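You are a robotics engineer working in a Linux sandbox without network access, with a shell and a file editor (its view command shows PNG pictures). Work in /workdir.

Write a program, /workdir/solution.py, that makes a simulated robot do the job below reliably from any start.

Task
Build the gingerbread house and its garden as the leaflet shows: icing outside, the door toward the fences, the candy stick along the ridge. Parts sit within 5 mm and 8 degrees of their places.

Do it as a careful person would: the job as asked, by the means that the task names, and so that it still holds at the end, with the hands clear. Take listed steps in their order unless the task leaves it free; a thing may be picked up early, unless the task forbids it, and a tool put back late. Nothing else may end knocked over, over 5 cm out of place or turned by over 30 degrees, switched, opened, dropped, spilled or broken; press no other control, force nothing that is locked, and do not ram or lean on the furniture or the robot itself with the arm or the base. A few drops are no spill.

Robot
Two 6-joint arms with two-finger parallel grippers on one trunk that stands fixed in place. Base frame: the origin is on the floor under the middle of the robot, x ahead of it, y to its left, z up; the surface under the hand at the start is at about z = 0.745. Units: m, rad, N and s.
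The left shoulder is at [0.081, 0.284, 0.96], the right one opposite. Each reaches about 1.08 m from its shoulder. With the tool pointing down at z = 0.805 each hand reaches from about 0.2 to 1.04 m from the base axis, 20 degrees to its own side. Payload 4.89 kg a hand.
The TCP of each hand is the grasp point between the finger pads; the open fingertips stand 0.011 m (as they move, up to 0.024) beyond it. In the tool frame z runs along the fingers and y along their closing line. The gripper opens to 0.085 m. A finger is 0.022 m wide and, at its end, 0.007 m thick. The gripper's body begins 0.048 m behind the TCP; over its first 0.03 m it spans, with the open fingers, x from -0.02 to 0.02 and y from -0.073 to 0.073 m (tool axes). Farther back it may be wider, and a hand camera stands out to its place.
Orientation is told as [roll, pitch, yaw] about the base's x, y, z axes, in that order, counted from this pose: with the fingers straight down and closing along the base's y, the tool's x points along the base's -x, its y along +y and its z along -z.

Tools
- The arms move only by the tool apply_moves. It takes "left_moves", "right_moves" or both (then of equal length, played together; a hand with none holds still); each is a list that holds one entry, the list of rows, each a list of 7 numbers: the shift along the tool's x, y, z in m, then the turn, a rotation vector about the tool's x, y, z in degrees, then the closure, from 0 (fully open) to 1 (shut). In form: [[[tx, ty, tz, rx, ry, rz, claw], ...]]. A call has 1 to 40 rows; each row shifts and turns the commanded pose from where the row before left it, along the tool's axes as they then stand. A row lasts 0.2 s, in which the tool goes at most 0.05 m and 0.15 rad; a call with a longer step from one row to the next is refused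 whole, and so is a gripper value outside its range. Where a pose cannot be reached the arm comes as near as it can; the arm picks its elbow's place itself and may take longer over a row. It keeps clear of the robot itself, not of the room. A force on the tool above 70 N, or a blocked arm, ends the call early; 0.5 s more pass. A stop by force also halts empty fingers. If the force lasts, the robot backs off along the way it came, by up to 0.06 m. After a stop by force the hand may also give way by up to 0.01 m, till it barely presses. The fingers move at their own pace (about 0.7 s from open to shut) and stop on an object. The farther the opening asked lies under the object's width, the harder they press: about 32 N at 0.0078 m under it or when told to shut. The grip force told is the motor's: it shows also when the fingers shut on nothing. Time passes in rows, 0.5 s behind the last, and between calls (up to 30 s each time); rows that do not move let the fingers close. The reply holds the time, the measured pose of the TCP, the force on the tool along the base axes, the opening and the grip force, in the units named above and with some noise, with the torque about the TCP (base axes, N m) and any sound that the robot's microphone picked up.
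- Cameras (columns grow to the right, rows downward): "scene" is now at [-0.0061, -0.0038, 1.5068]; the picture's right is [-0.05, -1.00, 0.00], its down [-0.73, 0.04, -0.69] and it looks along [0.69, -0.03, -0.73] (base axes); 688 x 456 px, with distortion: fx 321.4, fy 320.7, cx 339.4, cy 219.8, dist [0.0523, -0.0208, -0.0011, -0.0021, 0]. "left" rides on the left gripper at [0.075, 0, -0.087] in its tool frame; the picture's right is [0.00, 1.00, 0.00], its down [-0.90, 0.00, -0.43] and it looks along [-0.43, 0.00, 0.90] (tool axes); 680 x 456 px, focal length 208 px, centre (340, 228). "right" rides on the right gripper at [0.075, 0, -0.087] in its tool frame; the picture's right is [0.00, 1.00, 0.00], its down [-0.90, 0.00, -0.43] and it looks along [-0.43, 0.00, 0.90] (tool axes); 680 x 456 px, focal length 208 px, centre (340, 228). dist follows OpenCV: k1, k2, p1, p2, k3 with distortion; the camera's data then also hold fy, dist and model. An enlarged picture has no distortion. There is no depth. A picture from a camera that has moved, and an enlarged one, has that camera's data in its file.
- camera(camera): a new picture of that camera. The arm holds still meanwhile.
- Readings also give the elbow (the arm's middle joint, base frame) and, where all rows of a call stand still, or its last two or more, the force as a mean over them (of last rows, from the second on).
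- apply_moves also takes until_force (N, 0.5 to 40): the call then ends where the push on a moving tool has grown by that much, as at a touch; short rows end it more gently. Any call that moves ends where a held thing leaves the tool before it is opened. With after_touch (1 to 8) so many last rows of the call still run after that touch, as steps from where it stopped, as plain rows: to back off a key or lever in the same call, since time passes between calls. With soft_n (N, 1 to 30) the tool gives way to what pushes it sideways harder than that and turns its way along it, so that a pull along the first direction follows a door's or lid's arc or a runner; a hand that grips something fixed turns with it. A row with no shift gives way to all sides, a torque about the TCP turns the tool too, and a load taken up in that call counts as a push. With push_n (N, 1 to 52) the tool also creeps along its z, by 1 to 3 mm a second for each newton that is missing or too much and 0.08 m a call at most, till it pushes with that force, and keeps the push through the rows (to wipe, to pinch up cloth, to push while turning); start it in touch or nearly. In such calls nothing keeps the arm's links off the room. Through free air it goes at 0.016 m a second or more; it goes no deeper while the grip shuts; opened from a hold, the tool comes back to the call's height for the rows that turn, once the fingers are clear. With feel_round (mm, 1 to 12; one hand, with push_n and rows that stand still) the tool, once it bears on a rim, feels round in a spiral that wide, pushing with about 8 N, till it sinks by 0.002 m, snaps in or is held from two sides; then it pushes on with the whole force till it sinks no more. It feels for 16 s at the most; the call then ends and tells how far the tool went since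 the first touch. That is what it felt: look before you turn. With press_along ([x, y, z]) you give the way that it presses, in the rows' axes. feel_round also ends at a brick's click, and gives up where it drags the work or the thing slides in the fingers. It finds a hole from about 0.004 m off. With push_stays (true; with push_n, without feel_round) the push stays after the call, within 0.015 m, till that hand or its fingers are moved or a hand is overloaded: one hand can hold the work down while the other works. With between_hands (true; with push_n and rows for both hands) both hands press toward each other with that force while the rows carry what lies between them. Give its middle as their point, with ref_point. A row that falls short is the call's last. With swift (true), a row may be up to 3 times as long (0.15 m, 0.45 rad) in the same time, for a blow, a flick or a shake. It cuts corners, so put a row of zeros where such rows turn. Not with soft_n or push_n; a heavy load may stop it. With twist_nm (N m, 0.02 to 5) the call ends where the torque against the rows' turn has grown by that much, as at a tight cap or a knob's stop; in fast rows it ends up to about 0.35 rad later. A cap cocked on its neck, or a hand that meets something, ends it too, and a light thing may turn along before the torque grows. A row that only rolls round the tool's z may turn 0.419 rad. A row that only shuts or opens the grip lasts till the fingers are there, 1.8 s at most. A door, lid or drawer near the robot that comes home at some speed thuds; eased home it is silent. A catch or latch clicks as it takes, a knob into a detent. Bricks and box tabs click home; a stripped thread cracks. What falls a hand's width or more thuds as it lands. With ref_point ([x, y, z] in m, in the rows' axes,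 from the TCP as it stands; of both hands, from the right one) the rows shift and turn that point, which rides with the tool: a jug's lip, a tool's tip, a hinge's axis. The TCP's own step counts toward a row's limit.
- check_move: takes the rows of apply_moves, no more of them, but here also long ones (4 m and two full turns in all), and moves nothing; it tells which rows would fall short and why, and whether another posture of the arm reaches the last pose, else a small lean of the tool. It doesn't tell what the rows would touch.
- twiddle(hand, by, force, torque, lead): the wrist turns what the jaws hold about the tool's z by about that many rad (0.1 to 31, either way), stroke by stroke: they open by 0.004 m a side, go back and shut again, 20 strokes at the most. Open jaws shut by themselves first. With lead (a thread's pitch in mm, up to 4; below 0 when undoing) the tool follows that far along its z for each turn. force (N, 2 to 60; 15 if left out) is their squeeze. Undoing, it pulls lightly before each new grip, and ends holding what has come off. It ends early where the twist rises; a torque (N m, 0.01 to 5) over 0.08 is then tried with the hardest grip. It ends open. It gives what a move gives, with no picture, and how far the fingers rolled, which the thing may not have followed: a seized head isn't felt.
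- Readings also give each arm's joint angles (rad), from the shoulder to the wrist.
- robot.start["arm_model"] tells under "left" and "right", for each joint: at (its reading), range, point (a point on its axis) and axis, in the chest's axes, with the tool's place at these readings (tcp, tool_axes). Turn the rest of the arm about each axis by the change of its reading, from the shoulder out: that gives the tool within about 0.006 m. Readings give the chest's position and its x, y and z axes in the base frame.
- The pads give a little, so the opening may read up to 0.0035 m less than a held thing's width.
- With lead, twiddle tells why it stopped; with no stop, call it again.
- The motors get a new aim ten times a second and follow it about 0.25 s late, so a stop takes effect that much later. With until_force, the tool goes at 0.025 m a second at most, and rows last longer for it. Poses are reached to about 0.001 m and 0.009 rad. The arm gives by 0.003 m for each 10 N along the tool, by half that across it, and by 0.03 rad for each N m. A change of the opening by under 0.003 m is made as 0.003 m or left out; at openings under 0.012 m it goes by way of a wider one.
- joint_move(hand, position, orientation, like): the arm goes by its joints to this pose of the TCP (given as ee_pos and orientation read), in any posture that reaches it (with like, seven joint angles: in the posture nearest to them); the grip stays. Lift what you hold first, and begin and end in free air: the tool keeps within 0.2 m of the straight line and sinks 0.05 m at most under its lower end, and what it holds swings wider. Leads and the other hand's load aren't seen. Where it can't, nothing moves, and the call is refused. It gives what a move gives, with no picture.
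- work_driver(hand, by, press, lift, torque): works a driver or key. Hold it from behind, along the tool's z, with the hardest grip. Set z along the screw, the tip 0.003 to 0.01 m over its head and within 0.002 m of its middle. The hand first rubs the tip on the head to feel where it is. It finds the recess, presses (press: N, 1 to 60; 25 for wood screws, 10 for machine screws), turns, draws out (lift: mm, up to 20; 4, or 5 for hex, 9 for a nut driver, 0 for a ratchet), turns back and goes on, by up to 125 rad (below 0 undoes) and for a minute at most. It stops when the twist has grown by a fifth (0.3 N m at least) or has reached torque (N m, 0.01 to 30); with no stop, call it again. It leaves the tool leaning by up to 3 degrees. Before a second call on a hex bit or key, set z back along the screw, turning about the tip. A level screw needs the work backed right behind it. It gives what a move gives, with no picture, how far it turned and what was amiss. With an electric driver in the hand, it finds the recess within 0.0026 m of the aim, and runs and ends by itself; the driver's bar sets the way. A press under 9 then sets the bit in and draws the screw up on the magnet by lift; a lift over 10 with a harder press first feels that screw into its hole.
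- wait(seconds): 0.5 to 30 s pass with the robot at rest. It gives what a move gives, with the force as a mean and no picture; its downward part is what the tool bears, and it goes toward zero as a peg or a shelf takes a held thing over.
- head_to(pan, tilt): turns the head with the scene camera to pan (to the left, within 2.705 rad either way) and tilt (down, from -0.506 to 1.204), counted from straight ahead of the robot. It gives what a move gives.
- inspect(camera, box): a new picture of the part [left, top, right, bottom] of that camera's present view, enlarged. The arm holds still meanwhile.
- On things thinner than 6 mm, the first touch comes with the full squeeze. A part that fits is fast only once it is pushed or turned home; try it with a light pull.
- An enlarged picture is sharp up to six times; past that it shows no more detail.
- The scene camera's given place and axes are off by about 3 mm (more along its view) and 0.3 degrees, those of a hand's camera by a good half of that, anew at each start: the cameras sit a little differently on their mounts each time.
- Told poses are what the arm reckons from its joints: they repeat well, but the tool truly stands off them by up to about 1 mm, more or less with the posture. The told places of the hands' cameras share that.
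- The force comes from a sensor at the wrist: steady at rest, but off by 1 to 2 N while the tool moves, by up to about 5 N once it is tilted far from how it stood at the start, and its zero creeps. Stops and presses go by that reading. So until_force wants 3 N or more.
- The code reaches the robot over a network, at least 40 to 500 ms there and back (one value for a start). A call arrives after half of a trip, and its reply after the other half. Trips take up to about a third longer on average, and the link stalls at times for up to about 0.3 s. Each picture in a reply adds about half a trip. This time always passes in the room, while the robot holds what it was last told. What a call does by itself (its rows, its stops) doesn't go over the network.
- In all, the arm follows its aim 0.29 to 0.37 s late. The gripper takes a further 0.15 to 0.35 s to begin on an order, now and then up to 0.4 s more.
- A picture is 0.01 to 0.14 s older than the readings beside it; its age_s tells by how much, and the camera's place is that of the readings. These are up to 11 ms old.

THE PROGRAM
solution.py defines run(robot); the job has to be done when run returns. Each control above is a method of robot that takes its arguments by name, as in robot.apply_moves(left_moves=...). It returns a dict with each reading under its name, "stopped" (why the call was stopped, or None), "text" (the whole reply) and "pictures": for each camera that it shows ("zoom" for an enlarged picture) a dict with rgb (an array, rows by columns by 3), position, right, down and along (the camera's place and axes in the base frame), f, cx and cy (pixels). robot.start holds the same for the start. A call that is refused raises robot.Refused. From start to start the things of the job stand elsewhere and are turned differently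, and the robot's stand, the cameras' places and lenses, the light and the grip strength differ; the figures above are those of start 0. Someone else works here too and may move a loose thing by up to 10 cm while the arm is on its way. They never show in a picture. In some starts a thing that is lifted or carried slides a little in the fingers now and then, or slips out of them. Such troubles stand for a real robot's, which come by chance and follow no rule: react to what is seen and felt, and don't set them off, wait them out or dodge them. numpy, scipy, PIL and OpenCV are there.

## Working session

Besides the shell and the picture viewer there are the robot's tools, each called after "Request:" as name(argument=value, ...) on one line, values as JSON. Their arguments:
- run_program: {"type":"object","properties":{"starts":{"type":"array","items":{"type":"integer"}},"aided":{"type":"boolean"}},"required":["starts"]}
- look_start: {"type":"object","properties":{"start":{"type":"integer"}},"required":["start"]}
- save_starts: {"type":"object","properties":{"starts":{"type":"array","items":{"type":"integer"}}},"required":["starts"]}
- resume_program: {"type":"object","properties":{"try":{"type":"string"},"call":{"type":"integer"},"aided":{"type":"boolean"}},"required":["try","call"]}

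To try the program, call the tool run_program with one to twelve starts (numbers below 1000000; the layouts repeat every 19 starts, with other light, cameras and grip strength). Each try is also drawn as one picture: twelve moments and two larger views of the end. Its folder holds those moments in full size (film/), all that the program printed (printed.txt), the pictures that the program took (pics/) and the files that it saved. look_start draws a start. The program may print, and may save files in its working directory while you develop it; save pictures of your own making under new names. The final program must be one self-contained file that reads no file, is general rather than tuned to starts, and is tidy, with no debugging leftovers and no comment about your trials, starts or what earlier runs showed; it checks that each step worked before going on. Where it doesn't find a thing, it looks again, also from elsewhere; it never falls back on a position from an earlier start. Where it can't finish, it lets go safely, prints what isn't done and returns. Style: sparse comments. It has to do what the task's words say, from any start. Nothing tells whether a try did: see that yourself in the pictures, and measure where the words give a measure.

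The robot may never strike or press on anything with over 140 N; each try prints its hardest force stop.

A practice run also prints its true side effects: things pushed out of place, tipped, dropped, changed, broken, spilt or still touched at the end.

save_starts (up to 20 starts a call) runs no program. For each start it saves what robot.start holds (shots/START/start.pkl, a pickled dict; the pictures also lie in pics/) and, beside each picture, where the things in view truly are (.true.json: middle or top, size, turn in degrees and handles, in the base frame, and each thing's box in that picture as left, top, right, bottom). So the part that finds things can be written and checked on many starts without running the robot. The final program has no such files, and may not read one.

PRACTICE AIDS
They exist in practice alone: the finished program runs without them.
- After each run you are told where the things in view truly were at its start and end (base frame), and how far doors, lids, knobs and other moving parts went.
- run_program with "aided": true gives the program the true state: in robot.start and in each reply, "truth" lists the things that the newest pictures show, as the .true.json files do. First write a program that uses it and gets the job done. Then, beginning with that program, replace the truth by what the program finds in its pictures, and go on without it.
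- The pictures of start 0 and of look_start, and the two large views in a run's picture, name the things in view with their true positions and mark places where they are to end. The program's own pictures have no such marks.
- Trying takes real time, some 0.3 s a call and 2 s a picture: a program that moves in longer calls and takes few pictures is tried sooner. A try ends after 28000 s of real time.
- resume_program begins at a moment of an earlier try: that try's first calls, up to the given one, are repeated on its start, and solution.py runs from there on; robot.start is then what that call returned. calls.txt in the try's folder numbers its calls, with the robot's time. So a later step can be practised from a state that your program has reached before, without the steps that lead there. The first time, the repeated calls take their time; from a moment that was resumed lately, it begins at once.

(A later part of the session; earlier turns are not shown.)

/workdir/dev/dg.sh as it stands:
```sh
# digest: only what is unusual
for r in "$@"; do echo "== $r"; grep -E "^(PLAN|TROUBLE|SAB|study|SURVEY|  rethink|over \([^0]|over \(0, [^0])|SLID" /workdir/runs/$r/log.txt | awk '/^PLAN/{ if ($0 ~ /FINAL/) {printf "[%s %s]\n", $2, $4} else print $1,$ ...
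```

```bash
cd /workdir; W=700 sh dev/dg.sh 026_start13 026_start14 026_start16 026_start17; cat > dev/sh.py <<'EOF'
import cv2,numpy as np,sys,glob
# sh.py scale run:n run:n ...
ims=[]
for a in sys.argv[2:]:
    run,n=a.split(':'); f=glob.glob(f'/workdir/runs/{run}/s{int(n):03d}_*.jpg')[0]; a=cv2.imread(f)
    t=[a[y:y+456,x:x+680] for y in range(0,a.shape[0],456) for x in (0,680)][:3]; t+=[t[0]*0]*(3-len(t)); ims.append(np.hstack(t))
s=float(sys.argv[1]); cv2.imwrite('/workdir/v/a.png',cv2.resize(np.vstack(ims),None,fx=s,fy=s,interpolation=cv2.INTER_AREA))
EOF
for r in 13 14 16; do ls runs/026_start$r | grep -E "study|survey" | tr '\n' ' '; echo; done
```

```text
== 026_start13
SURVEY missing {} placed 0;[gable 0.0];[gable 0.0]
SABOTAGE gable 11 25 [734.81 147.21 849.81]
TROUBLE a gable slipped out of the fingers;SURVEY missing {'tree': 2} placed 1;study gable [686.68 200.1 763.43] | 0.89 0.93;  rethink tree 0.21 0.55 -> 0.6 0.92 [-36.43 15.34 37.61 119.89 4.97 91.04];study tree [686. 123.59 788.49] | 0.6 0.92;  rethink tree 0.24 0.71 -> 0.62 0.92 [-5.01 1.15 -8.11 2.31 15.07 3.95];study tree [759.92 130.95 788.31] | 0.62 0.92
TROUBLE no part was found that can be moved on;SURVEY missing {} placed 1;study gable [686.93 200.04 763.69] | 0.86 0.93
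TROUBLE no part was found that can be moved on;SURVEY missing {} placed 1;study gable [686.75 200.19 763.53] | 0.9 0.93
TROUBLE no part was found that can be moved on;

== 026_start14
SURVEY missing {} placed 0;[gable 0.0];[gable 1.4]
SABOTAGE gable 6 32 [783.38 130.61 789.72]
TROUBLE a gable slipped out of the fingers;SURVEY missing {'tree': 1} placed 1;  rethink gable 0.12 0.15 -> 0.04 0.08 [93.52 9.58 56.7 46.01 -56.97 -36.58];study gable [423.73 -409.62 790.07] | 0.12 0.15;study gable [767.86 119.67 762.66] | 0.94 803;  rethink tree 0.25 0.17 -> 0.29 0.27 [27.45 20.32 -23.56 12.41 -35.19 13.23];study tree [683.84 10.72 783.81] | 0.29 0.27;  rethink tree 0.1 0.18 -> 0.29 0.65 [41.18 20.18 96.11 50.75 -118.58 -5.16];study tree [677.93 9.17 774.71] | 0.29 0.65;PLAN gable left 10.1 rest [33, 60]
TROUBLE a gable did not stay where it was put;SURVEY missing {'tree': 1} placed 1;  rethink gable 0.2 0.04 -> 0.03 0.1 [5.09 45.03 -1.53 19.49 -73.05 152.79];study gable [432.45 -416.63 772.55] | 0.2 0.04;study gable [686.58 195.28 801.86] | 0.41 0.86;  rethink tree 0.36 0.89 -> 0.31 0.96 [6.09 16.62 -7.14 -45.96 -8.79 158.6 ];study tree [694.58 210.21 788.23] | 0.36 0.89;  rethink tree 0.64 0.92 -> 0.65 0.92 [0.01 -0.03 -0.16 -0.05 -0.03 0.05];study tree [746.47 50.92 790.15] | 0.64 0.92;[gable 0.0]
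TROUBLE a gable is not where it was;SURVEY missing {} placed 1;  rethink gable 0.17 0.04 -> 0.04 0.14 [42.95 53.44 23.73 6.83 -68.05 156.22];study gable [431.9 -422.76 776.11] | 0.17 0.04;study gable [686.76 195.36 802.23] | 0.41 0.85;  rethink gable 0.17 0.38 -> 0.39 0.78 [6.42 51.33 38.12 63.34 -67.82 124.54];study gable [690.27 204.22 791.23] | 0.39 0.78
TROUBLE there is no free way for the arm;SURVEY missing {} placed 1;  rethink gable 0.14 0.04 -> 0.05 0.27 [-15.84 25.39 -17.12 36.75 4.06 11.79];study gable [419. -445.76 788.22] | 0.05 0.27;study gable [686.88 195.22 801.92] | 0.42 0.85;  rethink gable 0.14 0.23 -> 0.36 0.77 [-48.14 27.3 39. 118.63 36.75 78.71];study gable [683.65 192.34 798.98] | 0.36 0.77;  rethink gable 0.25 0.27 -> 0.59 0.89 [-43.75 -20.18 31.69 50.75 75.85 127.9 ];study gable [686.66 201.68 780.41] | 0.59 0.89
TROUBLE no part was found that can be moved on;SURVEY missing {} placed 1;  rethink gable 0.12 0.03 -> 0.03 0.27 [5.79 21.86 -19.94 16.66 48.59 -154.92];study gable [409.43 -440.89 792.79] | 0.03 0.27;  rethink gable 0.27 0.78 -> 0.36 0.83 [1.32 1.73 7.96 -2.12 0.42 -177.7 ];study gable [686.59 182.61 793.64] | 0.36 0.83;study gable [686.64 195.22 801.61] | 0.41 0.86;  rethink gable 0.22 0.24 -> 0.44 0.77 [-0.85 -22.21 27.28 -60.56 -35.72 17.95];study gable [687.47 186.88 795.48] | 0.44 0.77;[gable 0.0]
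TROUBLE a gable is not where it was;SURVEY missing {} placed 1;  rethink gable 0.08 0.03 -> 0.02 0.07 [-10.65 -51.45 8.82 -3.48 41.32 112.19];study gable [427.7 -112.08 783.37] | 0.08 0.03;study gable [686.71 195.16 802.02] | 0.4 0.86;  rethink gable 0.2 0.23 -> 0.49 0.79 [-64.63 6.02 62.94 110.74 30.82 96.42];study gable [685.88 207.26 800.89] | 0.49 0.79;[gable 0.0]
TROUBLE a gable is not where it was;SURVEY missing {} placed 1;  rethink gable 0.14 0.03 -> 0.04 0.3 [8.52 31.71 -16.52 29.26 54.37 -156.37];study gable [418.1 -444.72 792.62] | 0.04 0.3;study gable [686.79 195.35 801.72] | 0.43 0.86;  rethink gable 0.18 0.23 -> 0.31 0.86 [-41.08 37.38 44.79 -26.44 111.06 -41.69];study gable [679.76 183.73 800.31] | 0.31 0.86;  rethink gable 0.07 0.26 -> 0.49 0.83 [10.25 -11.18 70.25 -33.05 -142.59 -46.53];study gable [686.95 191.21 787.08] | 0.49 0.83;[gable 0.0]
TROUBLE a gable is not where it was;

== 026_start16
SURVEY missing {} placed 0;[gable 0.0];[gable 0.0]
SABOTAGE gable 19 33 [797.18 148.04 789.29]
TROUBLE a gable slipped out of the fingers;SURVEY missing {'tree': 1, 'lollipop': 1} placed 1;study gable [772.99 170.42 763.37] | 0.97 817;  rethink tree 0.25 0.55 -> 0.34 0.86 [35.36 -3.19 58.14 6.53 -121.1 -20.16];study tree [752.75 251.59 797.07] | 0.86 436;study lollipop [607.09 213. 766.43] | 0.75 293;PLAN gable left 10.1 rest [33, 60];slid [-0.01 -0.63 0.68 SLID;slid [0.16 -0.74 0.1 high;study lollipop [751.13 186.03 757.48] | 0.83 266;[gable 0.0];slid [1.36 -0.92 0.08 SLID;[side 0.0];[side 0.0]
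SABOTAGE side 14 18 [711.06 91.71 840.03]
TROUBLE a side slipped out of the fingers;SURVEY missing {'tree': 1} placed 3;  rethink tree 0.21 0.7 -> 0.5 0.83 [17.02 -6.69 78.27 -171.08 15.07 6.72];study tree [757.02 253.66 786.52] | 0.5 0.83;  rethink tree 0.31 0.5 -> 0.53 1.0 [28.97 4.8 67.33 -178.73 -2.31 19.55];study tree [705.38 90.89 808.77] | 0.53 1.0;  rethink side 0.14 0.02 -> 0.24 0.29 [-14.61 -7.23 4.58 -47.47 15.97 5.14];study side [495.65 -426.49 775.12] | 0.24 0.29;  rethink side 0.58 0.34 -> 0.8 0.92 [-2.01 6.78 54.43 0.09 179.59 -11.38];study side [710.4 92.76 789.11] | 0.92 235;[side 0.0];slid [-0.4 0.15 -3.91 SLID;  rethink side 0.65 0.99 -> 0.61 0.9 [-0.57 1.31 65.3 177.96 -0.15 1.34];study side [729.55 24.6 778.4 | 
TROUBLE there is no free way for the arm;SURVEY missing {} placed 5;  rethink tree 0.16 0.29 -> 0.13 0.58 [35.46 -23.83 8.15 -67.22 27.77 154.62];study tree [626.55 -429.9 776.75] | 0.13 0.58;  rethink tree 0.21 0.67 -> 0.31 0.84 [-3.7 2.26 74.14 2.99 -172.39 2.11];study tree [752.91 250.1 797.29] | 0.31 0.84;  rethink tree 0.27 0.53 -> 0.44 0.89 [-35.45 8.32 30.85 123.96 -4.78 106.37];study tree [755.11 251.34 788.57] | 0.44 0.89;study roof [785.25 -250.2 763.13] | 0.73 0.88;[roof 3.4];slid [-1.81 -0.79 0.5 SLID;slid [-1.63 -0.66 0.88 high;[candy 0.6]
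SABOTAGE candy 42 46 [730.34 -44.1 883.1 ]
TROUBLE a candy slipped out of the fingers;SURVEY missing {'candy': 1, 'tree': 1} placed 6;  rethink tree 0.27 0.52 -> 0.23 0.83 [38.03 -21.41 12.08 98.75 -43.46 -142.22];study tree [750.75 249.98 793.86] | 0.23 0.83;  rethink candy 0.07 0.93 -> 0.05 0.93 [8.77 -5.67 0.71 -9.76 5.65 44.95];study candy [739.7 -112.4 769.15] | 0.07 0.93
TROUBLE no part was found that can be moved on;SURVEY missing {'candy': 1, 'tree': 1} placed 6;  rethink tree 0.27 0.73 -> 0.51 0.86 [11.31 -1.61 -5.69 46.57 -8.35 -169.81];study tree [754.79 252.52 789.47] | 0.51 0.86;  rethink tree 0.25 0.49 -> 0.49 0.89 [-37.79 9.05 29.07 125.08 -5.78 104.69];study tree [754.87 251.28 789.27] | 0.49 0.89;  rethink candy 0.05 0.92 -> 0.05 0.93 [1.4 0.46 0.93 1.62 0.64 28.55];study candy [736.67 -110.5 768.29] | 0.05 0.92;[tree 0.0];[tree 0.0]
TROUBLE a tree is not where it was;SURVEY missing {'tree': 1} placed 8;  rethink tree 0.19 0.82 -> 0.35 0.85 [-6.81 2.37 1.97 -0.2 14.53 -3.38];study tree [751.96 251.34 797.94] | 0.35 0.85;  rethink tree 0.21 0.46 -> 0.37 0.83 [-24.74 8.54 24.83 114.23 -2.66 116.81];study tree [752.22 250.79 796.87] | 0.83 493;[tree 0.0]
TROUBLE a tree is not where it was;SURVEY missing {'tree': 1} placed 8;  rethink tree 0.17 0.48 -> 0.35 0.84 [-33.82 8.42 34.52 126.97 0.42 100.05];study tree [752.23 250.97 796.83] | 0.35 0.84;  rethink tree 0.21 0.49 -> 0.48 0.84 [20.67 21. 71.49 155.71 19.42 -52.32];study tree [757.19 253.35 786.12] | 0.48 0.84;  rethink tree 0.29 0.0 -> 0.07 0.0 [-62.01 -2.51 48.52 26.77 70.53 40.6 ];study tree [774.93 -427.48 770.24] | 0.0 231
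TROUBLE no part was found that can be moved on;SURVEY missing {'tree': 1} placed 8;  rethink tree 0.25 0.8 -> 0.47 0.86 [-6.5 -0.11 75.02 -173.71 18.33 -27.29];study tree [754.6 252.24 790.59] | 0.47 0.86;  rethink tree 0.21 0.51 -> 0.37 0.76 [-24.61 6.34 67.9 153.69 5.26 64.94];study tree [751.28 250.81 797.16] | 0.37 0.76;  rethink tree 0.25 0.66 -> 0.42 0.85 [23.91 8.25 74.49 165.7 13.43 -54.25];study tree [757.12 252.44 786.36] | 0.42 0.85;  rethink tree 0.28 0.09 -> 0.18 0.24 [25.4 -9.91 94.11 23.96 -162.69 -11.46];study tree [766.49 -426.05 777.54] | 0.28 0.09;  rethink tree 0.13 0.0 -> 0.21 0.0 [-51.4 -16.03 -3.35 -14.9 38.54 -9.25];study tree [587.9 -412.19 785.31] | 0.21 0.0
TROUBLE no part was found that can be moved on;SURVEY missing {'tree': 1} placed 8;  rethink tree 0.19 0.81 -> 0.48 0.86 [-5.74 0.62 -4.9 -25.97 2.64 -176.53];study tree [754.56 252. 789.55] | 0.48 0.86;  rethink tree 0.22 0.45 -> 0.48 0.82 [-38.83 9.11 67.32 -6.42 129.5 -18.45];study tree [757.09 253.39 786.02] | 0.48 0.82;  rethink tree 0.21 0.55 -> 0.46 0.87 [-27.02 5.9 12.37 71.02 -5.74 156.35];study tree [754.79 252.41 789.99] | 0.46 0.87;  rethink tree 0.23 0.05 -> 0.3 0.4 [-0.29 -8.23 -17.95 73.39 10.24 150.85];study tree [688.46 173.54 803.27] | 0.3 0.4;  rethink tree 0.18 0.0 -> 0.05 0.0 [48.13 -2.13 6.03 91.51 -41.81 -121.25];study tree [778.02 -425.93 790.58] | 0.18 0.0
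TROUBLE no part was found that can be moved on;

== 026_start17
SURVEY missing {} placed 0;[gable 0.0];[gable 0.0];slid [2.44 -1.45 -0.72 SLID;slid [2.54 -1.17 0.16 high;[side 0.0];slid [2.27 1.37 1.16 SLID;[side 0.0];slid [2.14 0.17 -1.5 SLID;slid [-1.18 -0.09 0.15 SLID;slid [-4.07 -0.15 1.28 high;over (1, 0) [1.15 0.09 14.58 -0.19 0.24 0.18];study roof [723.2 -280. 761.26] | 0.81 0.91;study roof [728.91 -384.81 761.18] | 0.83 0.93;[roof 1.7]
SABOTAGE roof 16 28 [756.17 -198.33 826.7 ]
TROUBLE a roof slipped out of the fingers;SURVEY missing {} placed 4;  rethink roof 0.26 0.65 -> 0.86 0.85 [-9.2 4.27 16.46 179.91 0.06 -1.72];study roof [754.27 -194.1 756.9 | 0.86 0.85;[roof 1.7];[roof 3.7];slid [-2.17 -0.22 0.83 SLID;slid [-2.06 0.24 8.42 high
TROUBLE there is no free way for the arm;SURVEY missing {} placed 5;study roof [715.08 -310.75 761.26] | 0.77 0.91;[roof 3.6];slid [0.77 0.45 0.7 SLID;[candy 0.6]
SABOTAGE candy 31 44 [751.3 -168.79 864.76]
TROUBLE a candy slipped out of the fingers;SURVEY missing {} placed 6;study candy [750.6 -168. 768.84] | 0.7 0.81;[candy 0.6];[tree 0.0];[tree 0.8];study lollipop [608.77 116.98 756.91] | 0.8 279;study lollipop [721.69 186.22 762.66] | 0.85 250;[man 3.3];slid [2.62 -0.52 0.69 SLID;slid [2.97 -0.81 0.88 high;[lollipop 6.2];PLAN lollipop left 13.1 rest [24, 21];[lollipop 5.7];slid [1.12 0.8 1.7 SLID;slid [1.88 0.55 1.91 high;[fence 0.0];[fence 1.0];SURVEY missing {} placed 14;

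s028_survey.jpg s085_survey.jpg s090_study_gable.jpg s103_study_tree.jpg s109_study_tree.jpg s116_survey.jpg s121_study_gable.jpg s128_survey.jpg s133_study_gable.jpg 
s028_survey.jpg s083_survey.jpg s088_study_gable.jpg s104_study_gable.jpg s117_study_tree.jpg s136_study_tree.jpg s192_survey.jpg s197_study_gable.jpg s206_study_gable.jpg s220_study_tree.jpg s228_study_tree.jpg s240_survey.jpg s245_study_gable.jpg s254_study_gable.jpg s262_study_gable.jpg s274_survey.jpg s279_study_gable.jpg s288_study_gable.jpg s296_study_gable.jpg s306_study_gable.jpg s313_survey.jpg s318_study_gable.jpg s327_study_gable.jpg s340_study_gable.jpg s348_study_gable.jpg s362_survey.jpg s367_study_gable.jpg s376_study_gable.jpg s388_study_gable.jpg s402_survey.jpg s407_study_gable.jpg s416_study_gable.jpg s424_study_gable.jpg s434_study_gable.jpg 
s028_survey.jpg s096_survey.jpg s101_study_gable.jpg s111_study_tree.jpg s121_study_lollipop.jpg s194_study_lollipop.jpg s288_survey.jpg s296_study_tree.jpg s304_study_tree.jpg s314_study_side.jpg s323_study_side.jpg s376_study_side.jpg s413_study_roof.jpg s419_study_roof.jpg s475_survey.jpg s485_study_tree.jpg s494_study_tree.jpg s502_study_tree.jpg s512_study_roof.jpg s568_survey.jpg s578_study_tree.jpg s588_study_candy.jpg s626_survey.jpg s634_study_tree.jpg s642_study_tree.jpg s652_study_candy.jpg s708_survey.jpg s716_study_tree.jpg s724_study_tree.jpg s739_survey.jpg s749_study_tree.jpg s759_study_tree.jpg s782_study_tree.jpg s791_survey.jpg s799_study_tree.jpg s807_study_tree.jpg s817_study_tree.jpg s840_study_tree.jpg s848_study_tree.jpg s855_survey.jpg s863_study_tree.jpg s871_study_tree.jpg s881_study_tree.jpg s889_study_tree.jpg s910_study_tree.jpg 
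```

```bash
cd /workdir; wc -l dev/src/*.py dev/*.py; cat dev/mk.sh; cat dev/src/a_math.py dev/src/b_shapes.py
```

```text
    89 dev/src/a_math.py
   231 dev/src/b_shapes.py
   378 dev/src/c_vision.py
   159 dev/src/d_arm.py
   325 dev/src/e_world.py
   384 dev/src/f_plan.py
   412 dev/src/g_build.py
    55 dev/devlib.py
    46 dev/drop.py
    25 dev/dropview.py
    10 dev/ed.py
    62 dev/ex3.py
    14 dev/ex4.py
    23 dev/ex5.py
    20 dev/ex6.py
    28 dev/ex7.py
    30 dev/ex8.py
    27 dev/ex9.py
    47 dev/ex_lib.py
    30 dev/exbase.py
    30 dev/geo.py
    18 dev/grab.py
    10 dev/mont.py
    34 dev/replay.py
    17 dev/sab.py
     7 dev/sh.py
    31 dev/t.py
    17 dev/t10.py
    21 dev/t11.py
    22 dev/t12.py
    12 dev/t13.py
     8 dev/t14.py
    36 dev/t15.py
    28 dev/t16.py
     8 dev/t2.py
     8 dev/t20.py
     8 dev/t21.py
    26 dev/t22.py
    15 dev/t23.py
    10 dev/t24.py
    29 dev/t25.py
    16 dev/t26.py
    29 dev/t27.py
    23 dev/t28.py
    23 dev/t29.py
    14 dev/t3.py
     9 dev/t30.py
     8 dev/t31.py
    12 dev/t32.py
    13 dev/t33.py
     6 dev/t34.py
    52 dev/t4.py
    17 dev/t5.py
    19 dev/t6.py
    48 dev/t7.py
    17 dev/t8.py
    19 dev/t9.py
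  3115 total
cd /workdir; cat dev/src/*.py dev/devlib.py $1 > solution.py; python3 -c "import solution"
"""Builds the gingerbread house and its garden in the order of the leaflet."""
from contextlib import suppress
from copy import copy
from functools import cached_property, lru_cache
from itertools import chain

import cv2
import numpy as np
from numpy.linalg import inv
from scipy.ndimage import maximum_filter1d
from scipy.spatial import Delaunay, KDTree
from scipy.spatial.transform import Rotation

MM = 1e-3
DEG = np.pi / 180
X, Y, Z = np.eye(3)
DOWN = np.diag([-1.0, 1.0, -1.0, 1.0])


# ---------------------------------------------------------------- poses

def frame(R=np.eye(3), p=(0, 0, 0)):
    T = np.eye(4)
    T[:3, :3], T[:3, 3] = R, p
    return T


def shift(x, y=None, z=None):
    return frame(p=x if y is None else (x, y, z))


def turn(axis, angle=1.0):
    return frame(Rotation.from_rotvec(np.asarray(axis, float) * angle).as_matrix())


def carry(T, points):
    return points @ T[:3, :3].T + T[:3, 3]


def to_pose(twist):
    return shift(twist[:3]) @ turn(twist[3:])


def to_twist(T):
    return np.r_[T[:3, 3], Rotation.from_matrix(T[:3, :3]).as_rotvec()]


def gap(A, B):
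    """Distance and angle between two poses."""
    d = to_twist(inv(A) @ B)
    return np.linalg.norm(d[:3]), np.linalg.norm(d[3:])


def unit(v):
    return v / (np.linalg.norm(v, axis=-1, keepdims=True) + 1e-12)


def wrap(angle):
    return (angle + np.pi) % (2 * np.pi) - np.pi


def yaw_of(T):
    return np.arctan2(T[1, 0], T[0, 0])


def swing(a, b):
    """Rotation vector of the shortest turn from direction a to direction b."""
    axis = np.cross(a, b)
    return unit(axis) * np.arctan2(np.linalg.norm(axis), a @ b)


def raised(T, height):
    return shift(0, 0, height) @ T


def way_out(T):
    """The direction nearest to upward in which a tool's fingers slide off what is between them."""
    return unit(Z - T[2, 1] * T[:3, 1])


def backed(T, distance):
    return shift(way_out(T) * distance) @ T


def line(A, B, step, angle_step=0.14):
    """Poses along the straight way from A (left out) to B."""
    d = to_twist(inv(A) @ B)
    n = int(np.ceil(max(np.linalg.norm(d[:3]) / step, np.linalg.norm(d[3:]) / angle_step, 1e-6)))
    return [A @ to_pose(d * k / n) for k in range(1, n + 1)]


# ---------------------------------------------------------------- the kit (sizes in mm)

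def at(x, y, z=0, yaw=0):
    return shift(x * MM, y * MM, z * MM) @ turn(Z, yaw * DEG)


def normal_of(face):
    return unit(np.cross(face - face[0], np.roll(face, -1, 0) - face[0]).sum(0))


def prism(outline, y0, y1):
    """Faces of an anticlockwise outline in x and z, drawn out along y."""
    front, back = (np.array([(x, y, z) for x, z in outline]) * MM for y in (y0, y1))
    rim = [np.array([front[i], front[i - 1], back[i - 1], back[i]]) for i in range(len(front))]
    return [front, back[::-1]] + rim


def block(x0, x1, y0, y1, z0, z1):
    return prism([(x0, z0), (x1, z0), (x1, z1), (x0, z1)], y0, y1)


def box(x0, x1, y0, y1, z0, z1):
    """Pose and half sizes."""
    return at((x0 + x1) / 2, (y0 + y1) / 2, (z0 + z1) / 2), np.array([x1 - x0, y1 - y0, z1 - z0]) * MM / 2


def box_gap(points, boxes):
    """The least distance from the points to the boxes."""
    gaps = [np.linalg.norm(np.maximum(abs(carry(inv(place), points)) - half, 0), axis=1).min(initial=1)
            for place, half in boxes]
    return min(gaps)


def lathe(profile, place=np.eye(4), n=20):
    """Faces of a profile of (radius, z), listed upward, turned about z."""
    a = np.arange(n) * 2 * np.pi / n
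    rings = [carry(place, np.c_[r * np.cos(a), r * np.sin(a), np.full(n, z)] * MM) for r, z in profile]
    walls = [np.array([lo[i - 1], lo[i], hi[i], hi[i - 1]])
             for lo, hi in zip(rings, rings[1:]) for i in range(n)]
    return [rings[0][::-1], rings[-1]] + walls


def mirrored(half):
    return half + [(-x, z) for x, z in half[::-1] if x]


def triangles(face):
    if len(face) == 4:
        return face[[[0, 1, 2], [0, 2, 3]]]
    flat = np.delete(face, np.argmax(abs(normal_of(face))), 1).astype(np.float32) / MM
    keep = [t for t in Delaunay(flat).simplices
            if cv2.pointPolygonTest(flat, tuple(map(float, flat[t].mean(0))), False) > 0]
    return face[np.array(keep)]


def outline_marks(x0, x1, y0, y1, z, inward, colour):
    """Edges of a level rectangle whose inside (inward = 1) or outside (-1) has the colour."""
    c = np.array([(x0, y0, z), (x1, y0, z), (x1, y1, z), (x0, y1, z)]) * MM
    return [(c[i - 1], c[i], Z, Z, inward * np.cross(Z, unit(c[i] - c[i - 1])), TONES[colour], (1, 0, 0))
            for i in range(4)]


class Shape:
    """Triangles that hide, edges that are fitted to pictures, and points on the surface."""

    def __init__(self, pieces, marks=(), fillet=0.0):
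        edges, tris = list(marks), []
        for faces, colour in pieces:
            seen = {}
            for face in faces:
                n = normal_of(face)
                tris += [(t, n, colour or "") for t in triangles(face)]
                for a, b in zip(face, np.roll(face, -1, 0)):
                    key = frozenset((tuple(a.round(6)), tuple(b.round(6))))
                    if key in seen and colour:
                        m = seen[key]
                        radius = fillet if np.cross(n, m) @ unit(b - a) > 0.3 else 0.0
                        edges.append((a, b, n, m, -(n + m), TONES[colour], (0, n @ m < 0.75, radius)))
                    seen[key] = n
        self.tris, self.facing, self.colours = (np.array(column) for column in zip(*tris))
        self.edges = np.array(edges, float).reshape(-1, 7, 3)
        self.corners = np.unique(self.tris.reshape(-1, 3).round(6), axis=0)
        self.middle = (self.corners.min(0) + self.corners.max(0)) / 2
        self.half = self.corners.max(0) - self.middle
        self.radius = np.linalg.norm(self.corners - self.middle, axis=1).max()

    @cached_property
    def surface(self):
        """Points about 2.5 mm apart, and the triangle of each."""
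        found = []
        for a, b, c in self.tris:
            n = int(max(np.linalg.norm([a - b, b - c, c - a], axis=1)) / (2 * MM)) + 1
            u, v = np.array(np.triu_indices(n + 1))[:, :, None] / n
            found.append(a + u * (b - a) + (1 - v) * (c - a))
        owner = np.repeat(np.arange(len(found)), [len(points) for points in found])
        found = np.vstack(found)
        keep = np.unique((found / (2.5 * MM)).round() @ (1, 1e3, 1e6), return_index=True)[1]
        return found[keep], owner[keep]


def boxy(boxes, marks=(), colour=None):
    shape = Shape([([carry(place, face) for face in block(*np.outer(half / MM, (-1, 1)).ravel())], colour)
                   for place, half in boxes], marks)
    shape.boxes = boxes
    return shape


# Directions in (r, g, b) in which each colour stands out from what is around it.
TONES = {"brown": (0.35, 0, -1), "white": (0, 0, 1), "tan": (1, 0, 0), "red": (0.6, -1, 0), "green": (-1, 1, -0.3),
         "pale": (0, 0, 0)}

TABLE, FLOOR = 0.745, 0.751
THICK, BOARD_TOP = 7 * MM, 10 * MM
HEAD_AT, HEAD_RADIUS = 46 * MM, 10.5 * MM
HEAD = [(4.2, -11.5), (7.6, -10), (9.6, -7.8), (10.5, -5)]
HEAD = [(r, 46 + z) for r, z in [(1, -12)] + HEAD + [(r, -z) for r, z in HEAD[::-1]] + [(1, 12)]]
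GUMDROP = [(8, 7), (7.7, 14), (7.1, 18.5), (6, 20.4), (4.5, 21)]
MAN_HEAD = [(10.5 * np.cos(a), 56.5 + 10.5 * np.sin(a)) for a in np.arange(-54, 90, 18) * DEG]
OUTLINES = {
    "gable": [(45, 0), (45, 45.4), (51.7, 38.7), (64.5, 51.5), (59.5, 56.5), (53, 50), (0, 103)],
    "side": [(39, 0), (39, 55)],
    "tree": [(10, 0), (10, 17.5), (25.5, 17.5), (14, 37.5), (20.5, 37.5), (10, 55.5), (14.3, 55.5), (0, 77.7)],
    "man": [(14, 0), (14, 18), (9, 34), (21, 36), (23, 41), (21, 45), (5.5, 46)] + MAN_HEAD + [(0, 67)],
    "fence": [(30, 0), (30, 30), (22.5, 37), (15, 30), (7.5, 37), (0, 30)],
}
SHAPES = {kind: Shape([(prism(mirrored(half), -3.5, 3.5), "brown")], fillet=0.5 * MM)
          for kind, half in OUTLINES.items()}
SHAPES["roof"] = Shape([(block(-36.5, 36.5, -65, 65, 0, 7), "brown")]
                       + [(lathe(GUMDROP, shift(0, y * MM, 0), 14), colour)
                          for y, colour in ((-42, "red"), (0, "green"), (42, "red"))], fillet=0.7 * MM)
SHAPES["candy"] = Shape([(lathe([(6, -55), (6, 55)], turn(X, np.pi / 2)), "white")])
SHAPES["lollipop"] = Shape([(lathe([(2.5, 0), (2.5, 35)]), "pale"), (lathe(HEAD), "red")])


def plate_of(kind):
    """The frame of a part's biscuit, whose -y face has the icing."""
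    return at(0, 0, 3.5) @ turn(X, -np.pi / 2) if kind == "roof" else np.eye(4)


def roof_place(side):
    return at(0, 36.5, 101, 90 - 90 * side) @ turn(Y, 45 * DEG) @ at(38, 0)


# The leaflet's steps: kind, marking, place on the base. Icing is on a part's -y face, and
# the base's -y side is the one with the fences. All boards have z = 0 at FLOOR.
STEPS = [
    [("gable", "door", at(0, -12.5, -2)), ("gable", "window", at(0, 82.5, -2, 180))],
    [("side", "windows", at(41.5, 35, -2, 90)), ("side", "windows", at(-41.5, 35, -2, -90))],
    [("roof", None, roof_place(1)), ("roof", None, roof_place(-1))],
    [("candy", None, at(0, 35, 107.5))],
    [("tree", None, at(96, 35, -2)), ("tree", None, at(-96, 35, -2))],
    [("man", None, at(42, -50, -2)), ("lollipop", None, at(105, -50, -2)), ("lollipop", None, at(-105, -50, -2))],
    [("fence", None, at(62, -87, -2)), ("fence", None, at(-62, -87, -2))],
]
SLOTS = {
    "base": [(kind, place) for step in STEPS for kind, _, place in step],
    "rack": [("gable", at(-50, 100)), ("gable", at(-50, 35)), ("side", at(-50, -30)), ("side", at(-50, -95)),
             ("tree", at(85, 100)), ("tree", at(85, 35)), ("man", at(85, -30)),
             ("lollipop", at(40, -95)), ("lollipop", at(100, -95))],
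    "tray": [("fence", at(-60, -90)), ("fence", at(45, -90)), ("candy", at(103, 45, 14))],
}
RAILS = {"rack": [(-109.5, 118, y - 12, y + 12) for y in (-95, -30, 35, 100)], "tray": [(-110, 95, -102, -78)]}


def slot_marks(slots, colour, play):
    marks = []
    for kind, place in slots:
        if kind in OUTLINES or kind == "lollipop":
            half = np.add((OUTLINES[kind][0][0], 3.5), play) if kind in OUTLINES else (2.85, 2.85)
            w, d = abs(place[:2, :2] @ half)
            x, y = place[:2, 3] / MM
            marks += outline_marks(x - w, x + w, y - d, y + d, 10, -1, colour)
    return marks


def tray_shape(name, extras):
    rails, slots = RAILS[name], SLOTS[name]
    rims = [(-130, 130, -135, -131), (-130, 130, 131, 135), (-130, -126, -131, 131), (126, 130, -131, 131)]
    boxes = [(-130, 130, -135, 135, -6, 0)] + [(*r, 0, 3) for r in rims] + [(*r, 0, 10) for r in rails] + extras
    marks = outline_marks(-126.1, 126.1, -131.5, 131.5, 3, -1, "tan") + slot_marks(slots, "tan", (1.1, 0.7))
    for rail in rails:
        marks += outline_marks(*rail, 10, 1, "tan")
    return boxy([box(*sides) for sides in boxes], marks)


SHAPES["base"] = boxy([box(-125.9, 125.9, -100.8, 100.8, -2.4, 10), box(-130, 130, -105, 105, -6, -2.4)],
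                      outline_marks(-126.3, 126.3, -101.3, 101.3, 10, 1, "white")
                      + outline_marks(-126, 126, -100.9, 100.9, -2.3, -1, "brown")
                      + slot_marks(SLOTS["base"], "white", (0.6, 0.35)))
SHAPES["rack"] = tray_shape("rack", [])
SHAPES["tray"] = tray_shape("tray", [(x, x + 6, y - 5, y + 5, 0, 14) for x in (90.5, 109.5) for y in (4, 86)])
SHAPES["leaflet"] = boxy([(at(0, 0, -6) @ turn(X, 60 * DEG) @ at(0, 148.5), np.array([210, 148.5, 1]) * MM)], (), "white")


# ---------------------------------------------------------------- the gripper (tool axes)

LENS = np.array([0.075, 0, -0.087])


def fingertip(width):
    """How far the fingertips stand beyond the TCP at an opening."""
    return np.sqrt(0.057 ** 2 - (width / 2 - 0.0058) ** 2) - 0.0327


def gripper_boxes(width):
    """Poses and half sizes of the boxes that make up the gripper, its camera last."""
    h, tip = width / 2 / MM, fingertip(width) / MM
    bars = [((h + 3.75, tip), (h + 3.75, tip - 38), 7.5, 11),
            ((h + 10, tip - 6.5), (h + 10, tip - 46), 6, 7.5),
            ((h + 5, tip - 48), (h + 29.5, tip - 49), 13, 13.5),
            ((h + 9, tip - 37), (13, -83), 13, 19.5),
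            ((h + 24, tip - 48), (58 + 0.15 * h, -66 - 0.55 * h), 13, 13.5),
            ((25, -92), (62, -68 - 0.5 * h), 20, 12),
            ((15, -49), (15, -105), 50, 19),
            ((18, -102), (18, -200), 40, 38)]
    boxes = []
    for a, b, thickness, half_x in bars:
        a, b = np.array([0, *a]) * MM, np.array([0, *b]) * MM
        along = unit(b - a)
        place = frame(np.c_[X, np.cross(along, X), along], (a + b) / 2)
        half = np.array([half_x * MM, thickness / 2 * MM, np.linalg.norm(b - a) / 2])
        boxes += [(place, half), (turn(Z, np.pi) @ place, half)]
    return boxes + [(shift(0.055, 0, -0.116), np.array([0.025, 0.008, 0.011])),
                    (shift(0.081, 0, -0.0996) @ turn(Y, -25.5 * DEG), np.array([0.016, 0.016, 0.0135]))]


@lru_cache
def gripper_shape(width, with_camera=True):
    return boxy(gripper_boxes(width)[:None if with_camera else -2])
```

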